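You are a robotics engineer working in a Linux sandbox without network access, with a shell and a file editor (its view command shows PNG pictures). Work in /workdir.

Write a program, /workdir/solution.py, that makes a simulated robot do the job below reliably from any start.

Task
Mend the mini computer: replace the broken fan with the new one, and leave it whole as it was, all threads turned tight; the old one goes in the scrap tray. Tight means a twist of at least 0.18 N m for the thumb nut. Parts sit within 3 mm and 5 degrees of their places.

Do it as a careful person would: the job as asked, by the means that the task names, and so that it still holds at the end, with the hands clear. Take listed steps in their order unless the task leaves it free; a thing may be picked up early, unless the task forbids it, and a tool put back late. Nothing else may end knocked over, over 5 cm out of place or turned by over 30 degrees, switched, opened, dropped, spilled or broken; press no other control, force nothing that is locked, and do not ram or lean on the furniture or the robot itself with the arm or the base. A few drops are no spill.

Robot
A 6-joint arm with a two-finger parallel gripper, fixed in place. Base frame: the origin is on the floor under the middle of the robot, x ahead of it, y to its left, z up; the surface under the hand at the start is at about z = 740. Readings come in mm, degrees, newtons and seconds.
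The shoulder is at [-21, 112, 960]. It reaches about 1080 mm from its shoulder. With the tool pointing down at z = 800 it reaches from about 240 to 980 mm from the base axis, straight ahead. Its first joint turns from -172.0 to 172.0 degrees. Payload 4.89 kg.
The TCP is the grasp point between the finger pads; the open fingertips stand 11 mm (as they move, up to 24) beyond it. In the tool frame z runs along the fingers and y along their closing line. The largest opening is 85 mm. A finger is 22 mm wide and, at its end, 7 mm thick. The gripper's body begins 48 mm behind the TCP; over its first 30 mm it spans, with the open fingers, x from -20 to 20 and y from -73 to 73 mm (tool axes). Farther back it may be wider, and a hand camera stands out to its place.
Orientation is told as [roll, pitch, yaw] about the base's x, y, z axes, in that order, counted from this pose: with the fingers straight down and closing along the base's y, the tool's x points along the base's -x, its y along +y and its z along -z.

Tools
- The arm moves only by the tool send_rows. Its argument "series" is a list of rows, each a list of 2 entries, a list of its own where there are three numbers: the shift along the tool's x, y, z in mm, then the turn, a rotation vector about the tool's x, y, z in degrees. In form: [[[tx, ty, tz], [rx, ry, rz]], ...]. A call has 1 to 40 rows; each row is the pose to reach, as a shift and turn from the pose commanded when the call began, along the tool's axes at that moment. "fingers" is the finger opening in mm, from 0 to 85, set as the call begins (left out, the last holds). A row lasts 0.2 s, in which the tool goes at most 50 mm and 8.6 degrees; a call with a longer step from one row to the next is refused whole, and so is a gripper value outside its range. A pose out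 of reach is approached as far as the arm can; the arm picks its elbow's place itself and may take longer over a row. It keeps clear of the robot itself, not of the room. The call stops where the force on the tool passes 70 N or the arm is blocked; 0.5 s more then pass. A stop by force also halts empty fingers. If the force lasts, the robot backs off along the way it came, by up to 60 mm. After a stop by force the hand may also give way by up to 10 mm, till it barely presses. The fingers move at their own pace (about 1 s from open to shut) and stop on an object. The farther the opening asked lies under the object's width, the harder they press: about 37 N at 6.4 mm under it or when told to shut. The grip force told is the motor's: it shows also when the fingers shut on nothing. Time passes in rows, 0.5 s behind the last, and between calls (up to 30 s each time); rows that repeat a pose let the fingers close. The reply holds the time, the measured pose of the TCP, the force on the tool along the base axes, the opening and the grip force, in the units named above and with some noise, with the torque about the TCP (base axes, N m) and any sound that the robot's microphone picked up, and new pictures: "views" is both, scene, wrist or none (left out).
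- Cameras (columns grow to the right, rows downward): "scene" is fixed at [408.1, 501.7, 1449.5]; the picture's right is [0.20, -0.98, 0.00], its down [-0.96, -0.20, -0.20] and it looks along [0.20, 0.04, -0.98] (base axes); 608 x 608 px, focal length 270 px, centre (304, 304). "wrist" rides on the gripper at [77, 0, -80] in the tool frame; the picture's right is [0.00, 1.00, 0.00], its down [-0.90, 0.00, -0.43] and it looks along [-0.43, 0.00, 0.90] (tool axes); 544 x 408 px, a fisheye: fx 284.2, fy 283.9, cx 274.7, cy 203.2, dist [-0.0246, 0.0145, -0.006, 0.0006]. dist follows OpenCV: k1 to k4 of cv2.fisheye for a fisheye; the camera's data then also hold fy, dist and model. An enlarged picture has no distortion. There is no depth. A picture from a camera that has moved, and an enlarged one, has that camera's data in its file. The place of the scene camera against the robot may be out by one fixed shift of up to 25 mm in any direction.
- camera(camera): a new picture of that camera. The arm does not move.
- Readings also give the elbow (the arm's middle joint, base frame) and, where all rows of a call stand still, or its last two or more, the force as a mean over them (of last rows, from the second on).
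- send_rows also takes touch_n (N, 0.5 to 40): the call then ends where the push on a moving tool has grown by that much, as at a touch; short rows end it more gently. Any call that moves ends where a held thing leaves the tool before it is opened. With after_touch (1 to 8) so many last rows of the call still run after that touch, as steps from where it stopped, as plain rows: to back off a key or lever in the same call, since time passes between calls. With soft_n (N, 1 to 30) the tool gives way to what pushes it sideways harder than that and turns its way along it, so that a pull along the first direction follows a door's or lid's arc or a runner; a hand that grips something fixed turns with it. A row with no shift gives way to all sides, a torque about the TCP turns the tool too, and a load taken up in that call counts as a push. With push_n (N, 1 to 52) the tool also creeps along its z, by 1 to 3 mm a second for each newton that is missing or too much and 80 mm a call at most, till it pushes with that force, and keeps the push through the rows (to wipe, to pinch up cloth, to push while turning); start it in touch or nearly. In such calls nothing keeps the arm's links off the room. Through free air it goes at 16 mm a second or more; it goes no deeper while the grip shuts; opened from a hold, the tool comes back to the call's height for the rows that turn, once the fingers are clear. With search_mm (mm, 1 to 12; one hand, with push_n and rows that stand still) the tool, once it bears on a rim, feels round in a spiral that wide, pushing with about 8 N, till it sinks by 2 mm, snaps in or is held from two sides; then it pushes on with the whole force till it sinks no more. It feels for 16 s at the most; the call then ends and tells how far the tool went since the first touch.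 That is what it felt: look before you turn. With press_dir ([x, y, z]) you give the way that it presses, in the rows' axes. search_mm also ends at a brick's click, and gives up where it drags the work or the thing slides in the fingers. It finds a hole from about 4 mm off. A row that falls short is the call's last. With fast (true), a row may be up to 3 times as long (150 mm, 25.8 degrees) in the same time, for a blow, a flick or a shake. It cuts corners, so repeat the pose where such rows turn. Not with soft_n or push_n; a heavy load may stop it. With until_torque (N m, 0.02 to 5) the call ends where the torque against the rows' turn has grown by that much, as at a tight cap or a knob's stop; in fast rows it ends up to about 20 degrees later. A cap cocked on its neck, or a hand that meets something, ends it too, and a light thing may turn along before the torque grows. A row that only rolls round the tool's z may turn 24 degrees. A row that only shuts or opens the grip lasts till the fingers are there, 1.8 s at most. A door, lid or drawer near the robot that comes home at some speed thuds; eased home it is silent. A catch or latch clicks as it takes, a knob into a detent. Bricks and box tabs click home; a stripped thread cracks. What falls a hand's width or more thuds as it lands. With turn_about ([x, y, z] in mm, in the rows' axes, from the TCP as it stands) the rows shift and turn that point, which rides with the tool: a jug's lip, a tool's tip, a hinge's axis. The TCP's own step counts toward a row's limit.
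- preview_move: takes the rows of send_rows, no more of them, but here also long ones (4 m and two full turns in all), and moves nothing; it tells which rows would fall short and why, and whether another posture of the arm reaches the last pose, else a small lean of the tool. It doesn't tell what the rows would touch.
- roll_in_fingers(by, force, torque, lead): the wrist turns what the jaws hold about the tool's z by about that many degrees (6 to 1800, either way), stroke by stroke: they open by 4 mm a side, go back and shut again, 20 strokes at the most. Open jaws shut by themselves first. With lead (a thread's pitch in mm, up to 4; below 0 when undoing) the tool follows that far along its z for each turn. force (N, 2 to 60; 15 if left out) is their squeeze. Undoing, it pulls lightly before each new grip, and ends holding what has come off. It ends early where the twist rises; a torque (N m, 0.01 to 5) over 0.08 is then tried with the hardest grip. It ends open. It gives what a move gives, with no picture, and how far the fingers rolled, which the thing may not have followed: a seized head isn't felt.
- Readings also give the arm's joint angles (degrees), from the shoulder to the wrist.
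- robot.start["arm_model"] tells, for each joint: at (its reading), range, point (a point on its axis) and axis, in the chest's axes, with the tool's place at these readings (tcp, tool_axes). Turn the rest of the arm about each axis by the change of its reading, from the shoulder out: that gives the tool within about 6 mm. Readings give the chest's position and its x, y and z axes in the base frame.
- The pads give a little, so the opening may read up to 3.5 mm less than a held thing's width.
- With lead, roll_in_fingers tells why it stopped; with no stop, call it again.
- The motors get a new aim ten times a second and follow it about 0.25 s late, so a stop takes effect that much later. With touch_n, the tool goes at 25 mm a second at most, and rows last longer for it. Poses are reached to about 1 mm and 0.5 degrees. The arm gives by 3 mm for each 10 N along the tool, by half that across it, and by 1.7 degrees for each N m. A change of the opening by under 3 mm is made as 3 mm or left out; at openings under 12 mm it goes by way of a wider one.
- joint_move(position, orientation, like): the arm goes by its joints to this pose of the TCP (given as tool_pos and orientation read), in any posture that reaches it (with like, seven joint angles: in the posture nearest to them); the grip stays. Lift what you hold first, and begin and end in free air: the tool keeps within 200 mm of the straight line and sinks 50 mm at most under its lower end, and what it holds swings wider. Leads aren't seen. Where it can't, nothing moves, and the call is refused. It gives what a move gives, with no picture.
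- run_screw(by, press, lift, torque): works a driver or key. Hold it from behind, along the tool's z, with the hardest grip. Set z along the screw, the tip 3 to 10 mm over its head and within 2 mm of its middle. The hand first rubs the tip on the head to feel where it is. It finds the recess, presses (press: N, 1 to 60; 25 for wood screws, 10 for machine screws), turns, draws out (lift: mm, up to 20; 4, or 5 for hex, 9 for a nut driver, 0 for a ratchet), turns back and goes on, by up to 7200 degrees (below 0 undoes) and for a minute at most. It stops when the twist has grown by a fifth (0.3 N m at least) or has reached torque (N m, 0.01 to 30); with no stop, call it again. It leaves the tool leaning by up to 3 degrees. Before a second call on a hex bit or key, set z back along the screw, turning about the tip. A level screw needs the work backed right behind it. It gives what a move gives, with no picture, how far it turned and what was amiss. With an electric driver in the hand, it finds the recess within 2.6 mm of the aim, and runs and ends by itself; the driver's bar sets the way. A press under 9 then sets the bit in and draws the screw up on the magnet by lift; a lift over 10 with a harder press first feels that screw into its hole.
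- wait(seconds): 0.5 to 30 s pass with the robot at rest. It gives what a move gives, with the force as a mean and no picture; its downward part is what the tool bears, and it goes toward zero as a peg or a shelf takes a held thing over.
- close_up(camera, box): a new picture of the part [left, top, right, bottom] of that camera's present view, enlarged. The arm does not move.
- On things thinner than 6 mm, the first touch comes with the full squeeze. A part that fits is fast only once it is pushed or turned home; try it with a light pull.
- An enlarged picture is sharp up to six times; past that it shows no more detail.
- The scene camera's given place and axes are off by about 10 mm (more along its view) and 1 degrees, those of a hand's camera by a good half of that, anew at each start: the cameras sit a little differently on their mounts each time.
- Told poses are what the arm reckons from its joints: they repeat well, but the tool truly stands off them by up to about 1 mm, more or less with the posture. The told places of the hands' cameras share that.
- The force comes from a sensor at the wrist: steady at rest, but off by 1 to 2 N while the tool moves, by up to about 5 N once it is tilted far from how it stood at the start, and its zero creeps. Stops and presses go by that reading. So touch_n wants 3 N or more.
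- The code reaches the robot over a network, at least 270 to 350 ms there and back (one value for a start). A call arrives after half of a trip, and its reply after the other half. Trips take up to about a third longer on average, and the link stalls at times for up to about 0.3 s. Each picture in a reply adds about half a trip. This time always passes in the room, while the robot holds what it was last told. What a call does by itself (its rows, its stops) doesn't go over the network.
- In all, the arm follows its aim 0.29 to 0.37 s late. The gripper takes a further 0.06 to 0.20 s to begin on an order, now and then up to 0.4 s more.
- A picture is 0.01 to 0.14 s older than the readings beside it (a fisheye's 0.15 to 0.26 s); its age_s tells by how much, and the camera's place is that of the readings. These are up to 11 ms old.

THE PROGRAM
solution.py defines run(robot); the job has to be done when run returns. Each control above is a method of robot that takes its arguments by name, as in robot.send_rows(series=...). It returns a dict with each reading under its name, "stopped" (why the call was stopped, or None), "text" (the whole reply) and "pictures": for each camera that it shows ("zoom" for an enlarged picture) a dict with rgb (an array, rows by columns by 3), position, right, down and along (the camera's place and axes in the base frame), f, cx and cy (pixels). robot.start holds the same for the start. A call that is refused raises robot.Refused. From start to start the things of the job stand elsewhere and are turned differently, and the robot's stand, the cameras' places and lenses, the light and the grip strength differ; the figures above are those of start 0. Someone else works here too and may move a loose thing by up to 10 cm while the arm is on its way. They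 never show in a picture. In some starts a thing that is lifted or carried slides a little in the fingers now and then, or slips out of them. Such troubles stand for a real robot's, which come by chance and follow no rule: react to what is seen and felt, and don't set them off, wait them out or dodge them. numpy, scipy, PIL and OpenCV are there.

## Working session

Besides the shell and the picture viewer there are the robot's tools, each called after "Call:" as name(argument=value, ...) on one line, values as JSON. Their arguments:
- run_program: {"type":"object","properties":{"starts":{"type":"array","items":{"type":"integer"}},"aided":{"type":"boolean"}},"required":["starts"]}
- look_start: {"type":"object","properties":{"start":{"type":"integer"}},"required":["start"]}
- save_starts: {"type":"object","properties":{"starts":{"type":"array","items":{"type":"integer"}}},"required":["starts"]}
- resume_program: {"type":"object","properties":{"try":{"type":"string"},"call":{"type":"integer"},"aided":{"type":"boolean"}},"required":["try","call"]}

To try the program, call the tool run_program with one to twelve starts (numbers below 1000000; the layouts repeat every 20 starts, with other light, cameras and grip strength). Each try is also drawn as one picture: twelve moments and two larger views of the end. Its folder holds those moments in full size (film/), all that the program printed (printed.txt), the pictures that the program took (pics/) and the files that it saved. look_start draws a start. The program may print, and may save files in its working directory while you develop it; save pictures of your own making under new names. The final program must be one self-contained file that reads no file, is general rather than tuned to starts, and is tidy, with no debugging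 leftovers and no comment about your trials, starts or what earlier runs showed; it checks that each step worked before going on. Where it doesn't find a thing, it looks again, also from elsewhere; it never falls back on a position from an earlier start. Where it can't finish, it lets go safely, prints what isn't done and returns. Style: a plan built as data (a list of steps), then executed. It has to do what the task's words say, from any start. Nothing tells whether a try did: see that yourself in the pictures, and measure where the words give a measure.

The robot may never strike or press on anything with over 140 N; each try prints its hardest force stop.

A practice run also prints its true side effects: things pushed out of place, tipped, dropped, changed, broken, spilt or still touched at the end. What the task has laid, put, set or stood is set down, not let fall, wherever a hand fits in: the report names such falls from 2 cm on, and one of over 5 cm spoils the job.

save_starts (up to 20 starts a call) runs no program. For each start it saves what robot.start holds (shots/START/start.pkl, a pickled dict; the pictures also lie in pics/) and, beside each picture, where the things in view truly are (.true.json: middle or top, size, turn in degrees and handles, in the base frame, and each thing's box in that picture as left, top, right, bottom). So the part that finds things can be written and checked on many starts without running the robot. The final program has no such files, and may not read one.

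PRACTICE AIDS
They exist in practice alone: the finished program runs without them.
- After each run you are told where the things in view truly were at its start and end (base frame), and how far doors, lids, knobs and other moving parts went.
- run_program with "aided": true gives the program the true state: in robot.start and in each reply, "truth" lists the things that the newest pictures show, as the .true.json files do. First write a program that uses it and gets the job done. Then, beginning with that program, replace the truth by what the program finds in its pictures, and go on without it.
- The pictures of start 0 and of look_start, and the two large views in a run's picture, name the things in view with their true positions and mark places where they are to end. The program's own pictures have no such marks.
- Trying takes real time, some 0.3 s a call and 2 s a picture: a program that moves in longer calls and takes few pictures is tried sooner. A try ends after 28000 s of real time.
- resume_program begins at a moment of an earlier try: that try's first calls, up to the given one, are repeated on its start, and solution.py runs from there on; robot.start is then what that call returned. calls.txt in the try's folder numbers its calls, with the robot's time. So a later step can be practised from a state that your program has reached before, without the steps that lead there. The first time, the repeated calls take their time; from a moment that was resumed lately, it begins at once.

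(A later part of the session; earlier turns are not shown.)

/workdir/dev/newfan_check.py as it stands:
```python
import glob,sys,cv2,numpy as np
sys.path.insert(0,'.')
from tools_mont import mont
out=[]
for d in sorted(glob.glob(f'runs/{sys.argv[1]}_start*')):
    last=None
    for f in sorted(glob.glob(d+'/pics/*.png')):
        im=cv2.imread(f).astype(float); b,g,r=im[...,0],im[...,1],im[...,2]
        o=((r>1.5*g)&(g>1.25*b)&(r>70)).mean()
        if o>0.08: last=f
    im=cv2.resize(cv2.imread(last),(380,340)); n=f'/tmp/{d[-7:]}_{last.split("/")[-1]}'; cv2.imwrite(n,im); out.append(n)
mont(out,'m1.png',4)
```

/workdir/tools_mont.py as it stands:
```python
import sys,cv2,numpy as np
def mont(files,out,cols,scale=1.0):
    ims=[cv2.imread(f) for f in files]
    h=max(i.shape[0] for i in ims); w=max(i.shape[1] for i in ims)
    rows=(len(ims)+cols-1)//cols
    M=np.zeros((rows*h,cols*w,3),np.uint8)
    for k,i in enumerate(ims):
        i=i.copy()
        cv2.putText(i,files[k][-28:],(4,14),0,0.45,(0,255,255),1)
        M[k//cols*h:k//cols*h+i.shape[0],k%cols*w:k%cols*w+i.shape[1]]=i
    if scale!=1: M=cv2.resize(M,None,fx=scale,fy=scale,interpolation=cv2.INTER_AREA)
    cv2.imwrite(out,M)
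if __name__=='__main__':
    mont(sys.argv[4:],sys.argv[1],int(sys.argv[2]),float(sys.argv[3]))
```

View /workdir/m2.png

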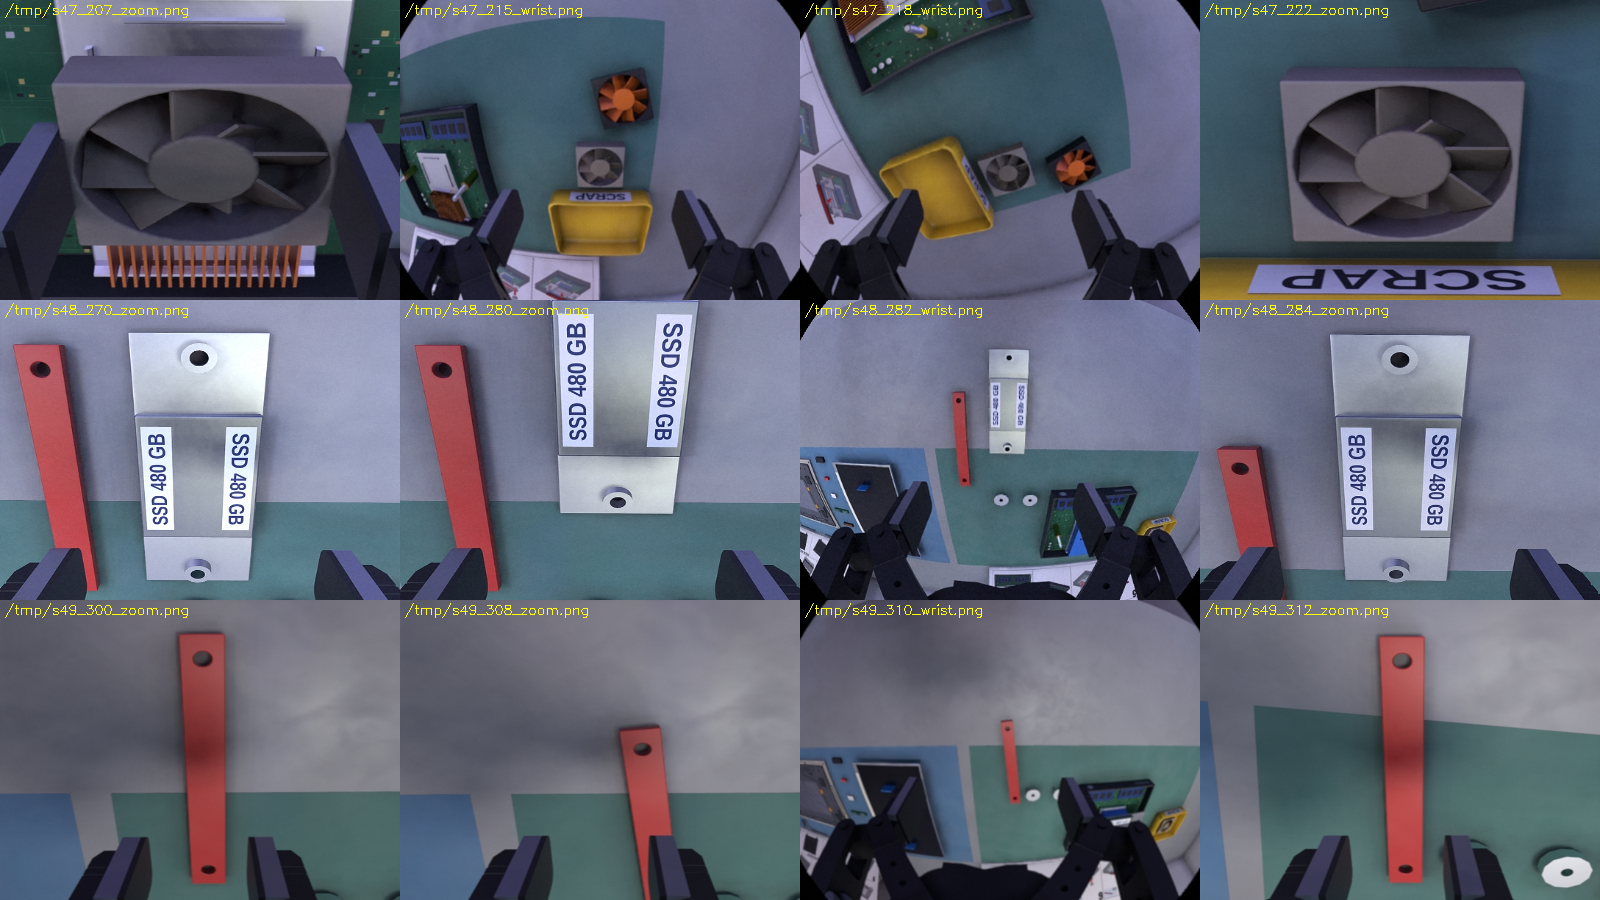

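Call:
run_program(starts=[54,55,57,58,59,60,61,66,123456,777007,314159,902212])

```text
start 54: the program ran to its end; ended at 1042 s after 413 calls; force stops 0; side effects: none; picture: runs/029_start54/film.png
truly, at the start (base frame, mm): new fan middle [522.0, 545.0, 747.0], turned -133.0 degrees; drive caddy middle [638.0, 350.0, 783.0], turned -90.0 degrees; red brace middle [638.0, 350.0, 792.0], turned -90.0 degrees; blue air duct middle [661.0, 350.0, 767.0], turned -90.0 degrees; thumb nut middle [638.0, 418.0, 803.0], turned -90.0 degrees; thumb nut middle [638.0, 282.0, 803.0], turned -90.0 degrees; scrap tray top [671.0, 528.0, 744.0], turned -170.0 degrees; new display panel middle [628.0, -105.0, 765.0], turned 0.0 degrees
truly, at the end (base frame, mm): drive caddy middle [638.0, 351.0, 783.0], turned -90.0 degrees; red brace middle [638.0, 351.0, 792.0], turned -90.0 degrees; blue air duct middle [661.0, 350.0, 767.0], turned -90.0 degrees; thumb nut middle [638.0, 418.0, 803.0], turned -142.0 degrees; thumb nut middle [638.0, 282.0, 803.0], turned -173.0 degrees; broken fan middle [671.0, 527.0, 751.0], turned 10.0 degrees; scrap tray top [671.0, 528.0, 744.0], turned -170.0 degrees; open computer case middle [638.0, 350.0, 772.0], turned -90.0 degrees; scrap tray middle [671.0, 528.0, 755.0], turned -170.0 degrees
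The right thumb nut is tightened to 0.33 N m.
The left thumb nut is tightened to 0.32 N m.
The computer is mended.

start 55: the program ran to its end; ended at 1153 s after 462 calls; force stops 0; side effects: none; picture: runs/029_start55/film.png
truly, at the start (base frame, mm): new fan middle [512.0, 618.0, 747.0], turned -23.0 degrees; drive caddy middle [638.0, 300.0, 783.0], turned -90.0 degrees; red brace middle [638.0, 300.0, 792.0], turned -90.0 degrees; blue air duct middle [661.0, 300.0, 767.0], turned -90.0 degrees; thumb nut middle [638.0, 368.0, 803.0], turned -90.0 degrees; thumb nut middle [638.0, 232.0, 803.0], turned -90.0 degrees; scrap tray top [661.0, 514.0, 744.0], turned 28.0 degrees; new display panel middle [628.0, -155.0, 765.0], turned 0.0 degrees; open computer case middle [638.0, 300.0, 772.0], turned -90.0 degrees
truly, at the end (base frame, mm): drive caddy middle [638.0, 300.0, 783.0], turned -90.0 degrees; red brace middle [638.0, 300.0, 792.0], turned -90.0 degrees; blue air duct middle [661.0, 300.0, 767.0], turned -90.0 degrees; thumb nut middle [638.0, 368.0, 803.0], turned -168.0 degrees; thumb nut middle [638.0, 232.0, 803.0], turned 100.0 degrees; broken fan middle [661.0, 514.0, 751.0], turned 29.0 degrees; scrap tray top [661.0, 514.0, 744.0], turned 28.0 degrees; open computer case middle [638.0, 300.0, 772.0], turned -90.0 degrees; scrap tray middle [661.0, 514.0, 755.0], turned 28.0 degrees
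Trying to take off the drive caddy: the drive caddy has slipped out of the fingers.
Trying to take off the drive caddy: the drive caddy has slipped out of the fingers.
The right thumb nut is tightened to 0.33 N m.
The left thumb nut is tightened to 0.30 N m.
The computer is mended.

start 57: the program ran to its end; ended at 1059 s after 434 calls; force stops 0; side effects: none; picture: runs/029_start57/film.png
truly, at the start (base frame, mm): new fan middle [570.0, 546.0, 747.0], turned 129.0 degrees; drive caddy middle [638.0, 350.0, 783.0], turned -90.0 degrees; red brace middle [638.0, 350.0, 792.0], turned -90.0 degrees; blue air duct middle [661.0, 350.0, 767.0], turned -90.0 degrees; thumb nut middle [638.0, 418.0, 803.0], turned -90.0 degrees; thumb nut middle [638.0, 282.0, 803.0], turned -90.0 degrees; scrap tray top [708.0, 580.0, 744.0], turned -90.0 degrees; new display panel middle [628.0, -105.0, 765.0], turned 0.0 degrees
truly, at the end (base frame, mm): drive caddy middle [637.0, 350.0, 783.0], turned -89.0 degrees; red brace middle [637.0, 350.0, 792.0], turned -90.0 degrees; blue air duct middle [660.0, 350.0, 767.0], turned -90.0 degrees; thumb nut middle [637.0, 418.0, 803.0], turned -173.0 degrees; thumb nut middle [638.0, 282.0, 803.0], turned -173.0 degrees; broken fan middle [707.0, 580.0, 751.0], turned -90.0 degrees; scrap tray top [708.0, 580.0, 744.0], turned -90.0 degrees; open computer case middle [637.0, 350.0, 772.0], turned -90.0 degrees; scrap tray middle [708.0, 580.0, 755.0], turned -90.0 degrees
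Trying to fit the air duct: the arm was stopped: stopped in row 6: the force on the tool changed by as much as was asked; the commanded pose now lies on the row's line, as far along as the tool got.
Trying to fit the air duct: the air duct was not where it had been.
The right thumb nut is tightened to 0.32 N m.
The left thumb nut is tightened to 0.33 N m.
The computer is mended.

start 58: the program ran to its end; ended at 1095 s after 419 calls; force stops 0; side effects: none; picture: runs/029_start58/film.png
truly, at the start (base frame, mm): new fan middle [472.0, 412.0, 747.0], turned -49.0 degrees; drive caddy middle [638.0, 200.0, 783.0], turned -90.0 degrees; red brace middle [638.0, 200.0, 792.0], turned -90.0 degrees; blue air duct middle [661.0, 200.0, 767.0], turned -90.0 degrees; thumb nut middle [638.0, 268.0, 803.0], turned -90.0 degrees; thumb nut middle [638.0, 132.0, 803.0], turned -90.0 degrees; scrap tray top [629.0, 459.0, 744.0], turned 76.0 degrees; open computer case middle [638.0, 200.0, 772.0], turned -90.0 degrees; new display panel middle [628.0, -255.0, 765.0], turned 0.0 degrees; mini computer leaflet middle [889.0, 238.0, 873.0], turned -89.0 degrees
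truly, at the end (base frame, mm): drive caddy middle [638.0, 201.0, 783.0], turned -90.0 degrees; red brace middle [637.0, 200.0, 792.0], turned -90.0 degrees; blue air duct middle [660.0, 200.0, 767.0], turned -90.0 degrees; thumb nut middle [638.0, 268.0, 803.0], turned -168.0 degrees; thumb nut middle [638.0, 132.0, 803.0], turned -140.0 degrees; broken fan middle [629.0, 460.0, 751.0], turned -104.0 degrees; scrap tray top [629.0, 459.0, 744.0], turned 76.0 degrees; open computer case middle [638.0, 200.0, 772.0], turned -90.0 degrees; scrap tray middle [629.0, 459.0, 755.0], turned 76.0 degrees
The right thumb nut is tightened to 0.30 N m.
The left thumb nut is tightened to 0.31 N m.
The computer is mended.

start 59: the program ran to its end; ended at 1061 s after 417 calls; force stops 0; side effects: none; picture: runs/029_start59/film.png
truly, at the start (base frame, mm): new fan middle [550.0, 519.0, 747.0], turned 164.0 degrees; drive caddy middle [638.0, 200.0, 783.0], turned -90.0 degrees; red brace middle [638.0, 200.0, 792.0], turned -90.0 degrees; blue air duct middle [661.0, 200.0, 767.0], turned -90.0 degrees; thumb nut middle [638.0, 268.0, 803.0], turned -90.0 degrees; thumb nut middle [638.0, 132.0, 803.0], turned -90.0 degrees; scrap tray top [614.0, 373.0, 744.0], turned -13.0 degrees; scrap tray middle [614.0, 373.0, 755.0], turned -13.0 degrees; open computer case middle [638.0, 200.0, 772.0], turned -90.0 degrees
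truly, at the end (base frame, mm): drive caddy middle [637.0, 200.0, 783.0], turned -89.0 degrees; red brace middle [637.0, 200.0, 792.0], turned -90.0 degrees; blue air duct middle [660.0, 200.0, 767.0], turned -89.0 degrees; thumb nut middle [637.0, 268.0, 803.0], turned 169.0 degrees; thumb nut middle [637.0, 132.0, 803.0], turned -150.0 degrees; broken fan middle [614.0, 372.0, 751.0], turned -13.0 degrees; scrap tray top [614.0, 373.0, 744.0], turned -13.0 degrees; open computer case middle [637.0, 200.0, 772.0], turned -90.0 degrees; scrap tray middle [614.0, 373.0, 755.0], turned -13.0 degrees; mini computer leaflet middle [846.0, 139.0, 873.0], turned -90.0 degrees
The right thumb nut is tightened to 0.31 N m.
The left thumb nut is tightened to 0.37 N m.
The computer is mended.

start 60: the program ran to its end; ended at 1059 s after 422 calls; force stops 0; side effects: none; picture: runs/029_start60/film.png
truly, at the start (base frame, mm): new fan middle [576.0, 429.0, 747.0], turned 66.0 degrees; drive caddy middle [638.0, 250.0, 783.0], turned -90.0 degrees; red brace middle [638.0, 250.0, 792.0], turned -90.0 degrees; blue air duct middle [661.0, 250.0, 767.0], turned -90.0 degrees; thumb nut middle [638.0, 318.0, 803.0], turned -90.0 degrees; thumb nut middle [638.0, 182.0, 803.0], turned -90.0 degrees; scrap tray top [708.0, 480.0, 744.0], turned -90.0 degrees; open computer case middle [638.0, 250.0, 772.0], turned -90.0 degrees; mini computer leaflet middle [897.0, 192.0, 873.0], turned -91.0 degrees; scrap tray middle [708.0, 480.0, 755.0], turned -90.0 degrees
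truly, at the end (base frame, mm): drive caddy middle [638.0, 250.0, 783.0], turned -90.0 degrees; red brace middle [638.0, 251.0, 792.0], turned -90.0 degrees; blue air duct middle [660.0, 250.0, 767.0], turned -90.0 degrees; thumb nut middle [638.0, 319.0, 803.0], turned -170.0 degrees; thumb nut middle [638.0, 183.0, 803.0], turned 99.0 degrees; broken fan middle [708.0, 480.0, 751.0], turned -90.0 degrees; scrap tray top [708.0, 480.0, 744.0], turned -90.0 degrees; open computer case middle [638.0, 251.0, 772.0], turned -90.0 degrees; scrap tray middle [708.0, 480.0, 755.0], turned -90.0 degrees
The right thumb nut is tightened to 0.34 N m.
The left thumb nut is tightened to 0.30 N m.
The computer is mended.

start 61: the program ran to its end; ended at 1106 s after 421 calls; force stops 0; side effects: none; picture: runs/029_start61/film.png
truly, at the start (base frame, mm): new fan middle [576.0, 396.0, 747.0], turned -157.0 degrees; drive caddy middle [738.0, 250.0, 783.0], turned -90.0 degrees; red brace middle [738.0, 250.0, 792.0], turned -90.0 degrees; blue air duct middle [761.0, 250.0, 767.0], turned -90.0 degrees; thumb nut middle [738.0, 318.0, 803.0], turned -90.0 degrees; thumb nut middle [738.0, 182.0, 803.0], turned -90.0 degrees; scrap tray top [808.0, 480.0, 744.0], turned -90.0 degrees; open computer case middle [738.0, 250.0, 772.0], turned -90.0 degrees
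truly, at the end (base frame, mm): drive caddy middle [736.0, 251.0, 783.0], turned -89.0 degrees; red brace middle [737.0, 250.0, 792.0], turned -90.0 degrees; blue air duct middle [760.0, 251.0, 767.0], turned -90.0 degrees; thumb nut middle [736.0, 318.0, 803.0], turned -171.0 degrees; thumb nut middle [737.0, 182.0, 803.0], turned 99.0 degrees; broken fan middle [808.0, 480.0, 751.0], turned -90.0 degrees; scrap tray top [808.0, 480.0, 744.0], turned -90.0 degrees; open computer case middle [737.0, 250.0, 772.0], turned -90.0 degrees; scrap tray middle [808.0, 480.0, 755.0], turned -90.0 degrees
The right thumb nut is tightened to 0.30 N m.
The left thumb nut is tightened to 0.30 N m.
The computer is mended.

start 66: the program ran to its end; ended at 1085 s after 422 calls; force stops 0; side effects: none; picture: runs/029_start66/film.png
truly, at the start (base frame, mm): new fan middle [536.0, 475.0, 747.0], turned 120.0 degrees; drive caddy middle [688.0, 300.0, 783.0], turned -90.0 degrees; red brace middle [688.0, 300.0, 792.0], turned -90.0 degrees; blue air duct middle [711.0, 300.0, 767.0], turned -90.0 degrees; thumb nut middle [688.0, 368.0, 803.0], turned -90.0 degrees; thumb nut middle [688.0, 232.0, 803.0], turned -90.0 degrees; scrap tray top [658.0, 555.0, 744.0], turned -99.0 degrees
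truly, at the end (base frame, mm): drive caddy middle [689.0, 301.0, 783.0], turned -90.0 degrees; red brace middle [689.0, 301.0, 792.0], turned -90.0 degrees; blue air duct middle [711.0, 301.0, 767.0], turned -90.0 degrees; thumb nut middle [688.0, 369.0, 803.0], turned -174.0 degrees; thumb nut middle [688.0, 233.0, 803.0], turned 96.0 degrees; broken fan middle [658.0, 555.0, 751.0], turned -99.0 degrees; scrap tray top [658.0, 555.0, 744.0], turned -99.0 degrees; open computer case middle [688.0, 301.0, 772.0], turned -90.0 degrees; scrap tray middle [658.0, 555.0, 755.0], turned -99.0 degrees
The right thumb nut is tightened to 0.33 N m.
The left thumb nut is tightened to 0.31 N m.
The computer is mended.

start 123456: the program ran to its end; ended at 1089 s after 417 calls; force stops 0; side effects: none; picture: runs/029_start123456/film.png
truly, at the start (base frame, mm): new fan middle [625.0, 544.0, 747.0], turned 162.0 degrees; drive caddy middle [738.0, 250.0, 783.0], turned -90.0 degrees; red brace middle [738.0, 250.0, 792.0], turned -90.0 degrees; blue air duct middle [761.0, 250.0, 767.0], turned -90.0 degrees; thumb nut middle [738.0, 318.0, 803.0], turned -90.0 degrees; thumb nut middle [738.0, 182.0, 803.0], turned -90.0 degrees; scrap tray top [774.0, 431.0, 744.0], turned 77.0 degrees
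truly, at the end (base frame, mm): drive caddy middle [737.0, 250.0, 783.0], turned -90.0 degrees; red brace middle [736.0, 250.0, 792.0], turned -90.0 degrees; blue air duct middle [760.0, 250.0, 767.0], turned -90.0 degrees; thumb nut middle [737.0, 318.0, 803.0], turned -168.0 degrees; thumb nut middle [737.0, 182.0, 803.0], turned 107.0 degrees; broken fan middle [774.0, 430.0, 751.0], turned -103.0 degrees; scrap tray top [774.0, 431.0, 744.0], turned 77.0 degrees; open computer case middle [737.0, 250.0, 772.0], turned -90.0 degrees; scrap tray middle [774.0, 431.0, 755.0], turned 77.0 degrees
The right thumb nut is tightened to 0.30 N m.
The left thumb nut is tightened to 0.33 N m.
The computer is mended.

start 777007: the program ran to its end; ended at 1071 s after 430 calls; force stops 0; side effects: none; picture: runs/029_start777007/film.png
truly, at the start (base frame, mm): new fan middle [547.0, 501.0, 747.0], turned 105.0 degrees; drive caddy middle [638.0, 250.0, 783.0], turned -90.0 degrees; red brace middle [638.0, 250.0, 792.0], turned -90.0 degrees; blue air duct middle [661.0, 250.0, 767.0], turned -90.0 degrees; thumb nut middle [638.0, 318.0, 803.0], turned -90.0 degrees; thumb nut middle [638.0, 182.0, 803.0], turned -90.0 degrees; scrap tray top [708.0, 480.0, 744.0], turned -90.0 degrees; open computer case middle [638.0, 250.0, 772.0], turned -90.0 degrees
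truly, at the end (base frame, mm): drive caddy middle [637.0, 249.0, 783.0], turned -90.0 degrees; red brace middle [637.0, 249.0, 792.0], turned -89.0 degrees; blue air duct middle [660.0, 250.0, 767.0], turned -90.0 degrees; thumb nut middle [637.0, 318.0, 803.0], turned -171.0 degrees; thumb nut middle [637.0, 182.0, 803.0], turned 81.0 degrees; broken fan middle [708.0, 480.0, 751.0], turned -90.0 degrees; scrap tray top [708.0, 480.0, 744.0], turned -90.0 degrees; open computer case middle [637.0, 250.0, 772.0], turned -90.0 degrees; scrap tray middle [708.0, 480.0, 755.0], turned -90.0 degrees
The right thumb nut is tightened to 0.31 N m.
The left thumb nut is tightened to 0.32 N m.
The computer is mended.

start 314159: the program ran to its end; ended at 1141 s after 458 calls; force stops 0; side effects: none; picture: runs/029_start314159/film.png
truly, at the start (base frame, mm): new fan middle [550.0, 519.0, 747.0], turned 164.0 degrees; drive caddy middle [638.0, 200.0, 783.0], turned -90.0 degrees; red brace middle [638.0, 200.0, 792.0], turned -90.0 degrees; blue air duct middle [661.0, 200.0, 767.0], turned -90.0 degrees; thumb nut middle [638.0, 268.0, 803.0], turned -90.0 degrees; thumb nut middle [638.0, 132.0, 803.0], turned -90.0 degrees; scrap tray top [614.0, 373.0, 744.0], turned -13.0 degrees; mini computer leaflet middle [846.0, 139.0, 873.0], turned -90.0 degrees; open computer case middle [638.0, 200.0, 772.0], turned -90.0 degrees; scrap tray middle [614.0, 373.0, 755.0], turned -13.0 degrees
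truly, at the end (base frame, mm): drive caddy middle [637.0, 200.0, 783.0], turned -90.0 degrees; red brace middle [637.0, 200.0, 792.0], turned -90.0 degrees; blue air duct middle [660.0, 200.0, 767.0], turned -90.0 degrees; thumb nut middle [637.0, 268.0, 803.0], turned -174.0 degrees; thumb nut middle [637.0, 132.0, 803.0], turned -151.0 degrees; broken fan middle [614.0, 373.0, 751.0], turned -13.0 degrees; scrap tray top [614.0, 373.0, 744.0], turned -13.0 degrees; open computer case middle [637.0, 200.0, 772.0], turned -90.0 degrees; scrap tray middle [614.0, 373.0, 755.0], turned -13.0 degrees; mini computer leaflet middle [846.0, 139.0, 873.0], turned -90.0 degrees
Trying to fit the air duct: the air duct has slipped out of the fingers.
Trying to screw on the left thumb nut: the fingers have not closed on the left thumb nut.
Trying to screw on the left thumb nut: the left thumb nut was not where it had been.
The right thumb nut is tightened to 0.31 N m.
The left thumb nut is tightened to 0.34 N m.
The computer is mended.

start 902212: the program ran to its end; ended at 1089 s after 435 calls; force stops 0; side effects: none; picture: runs/029_start902212/film.png
truly, at the start (base frame, mm): new fan middle [556.0, 574.0, 747.0], turned -108.0 degrees; drive caddy middle [638.0, 350.0, 783.0], turned -90.0 degrees; red brace middle [638.0, 350.0, 792.0], turned -90.0 degrees; blue air duct middle [661.0, 350.0, 767.0], turned -90.0 degrees; thumb nut middle [638.0, 418.0, 803.0], turned -90.0 degrees; thumb nut middle [638.0, 282.0, 803.0], turned -90.0 degrees; scrap tray top [680.0, 525.0, 744.0], turned 167.0 degrees; new display panel middle [628.0, -105.0, 765.0], turned 0.0 degrees; open computer case middle [638.0, 350.0, 772.0], turned -90.0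 degrees
truly, at the end (base frame, mm): drive caddy middle [637.0, 350.0, 783.0], turned -89.0 degrees; red brace middle [637.0, 351.0, 792.0], turned -89.0 degrees; blue air duct middle [660.0, 351.0, 767.0], turned -89.0 degrees; thumb nut middle [636.0, 418.0, 803.0], turned 163.0 degrees; thumb nut middle [638.0, 282.0, 803.0], turned -169.0 degrees; broken fan middle [679.0, 527.0, 751.0], turned -13.0 degrees; scrap tray top [680.0, 525.0, 744.0], turned 167.0 degrees; open computer case middle [637.0, 350.0, 772.0], turned -89.0 degrees; scrap tray middle [680.0, 525.0, 755.0], turned 167.0 degrees
Trying to take off the drive caddy: the drive caddy has slipped out of the fingers.
The right thumb nut is tightened to 0.30 N m.
The left thumb nut is tightened to 0.30 N m.
The computer is mended.
```

```bash
cd /workdir && python3 dev/newfan_check.py 029 && for d in runs/028_start* runs/029_start*; do cmp -s $d/solution.py solution.py || echo "differs $d"; done; grep -nE "open\(|truth|pickle|imwrite|time\.sleep|import os" solution.py; python3 -m pyflakes solution.py 2>/dev/null
```

```text
(no output)
```

View /workdir/m1.png

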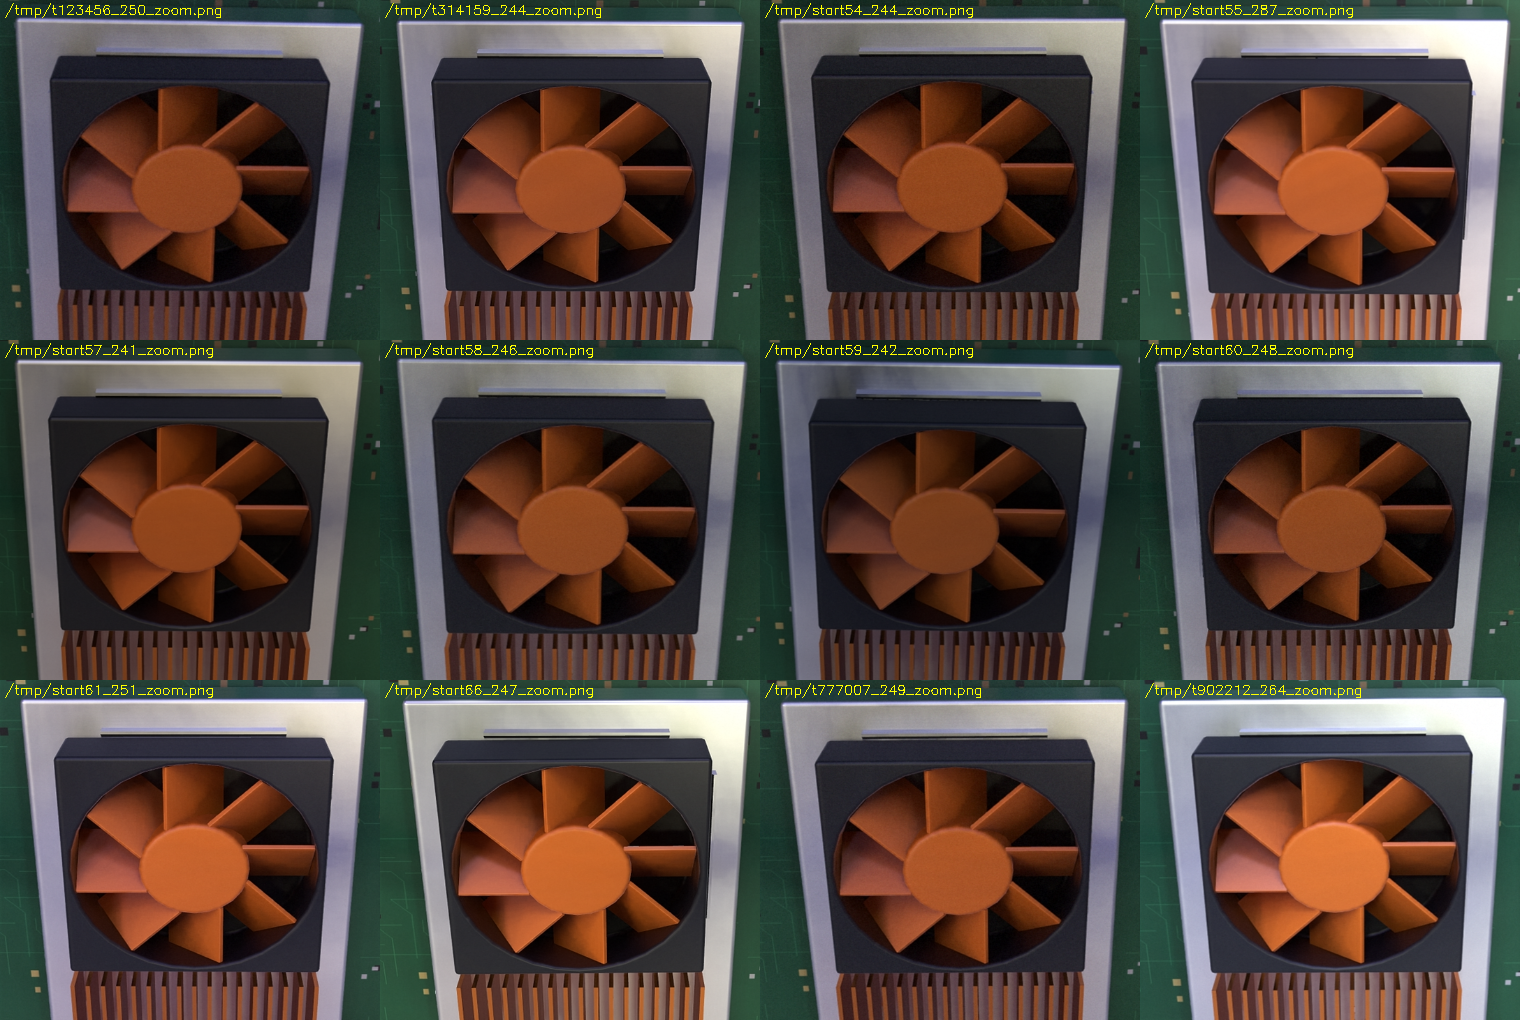

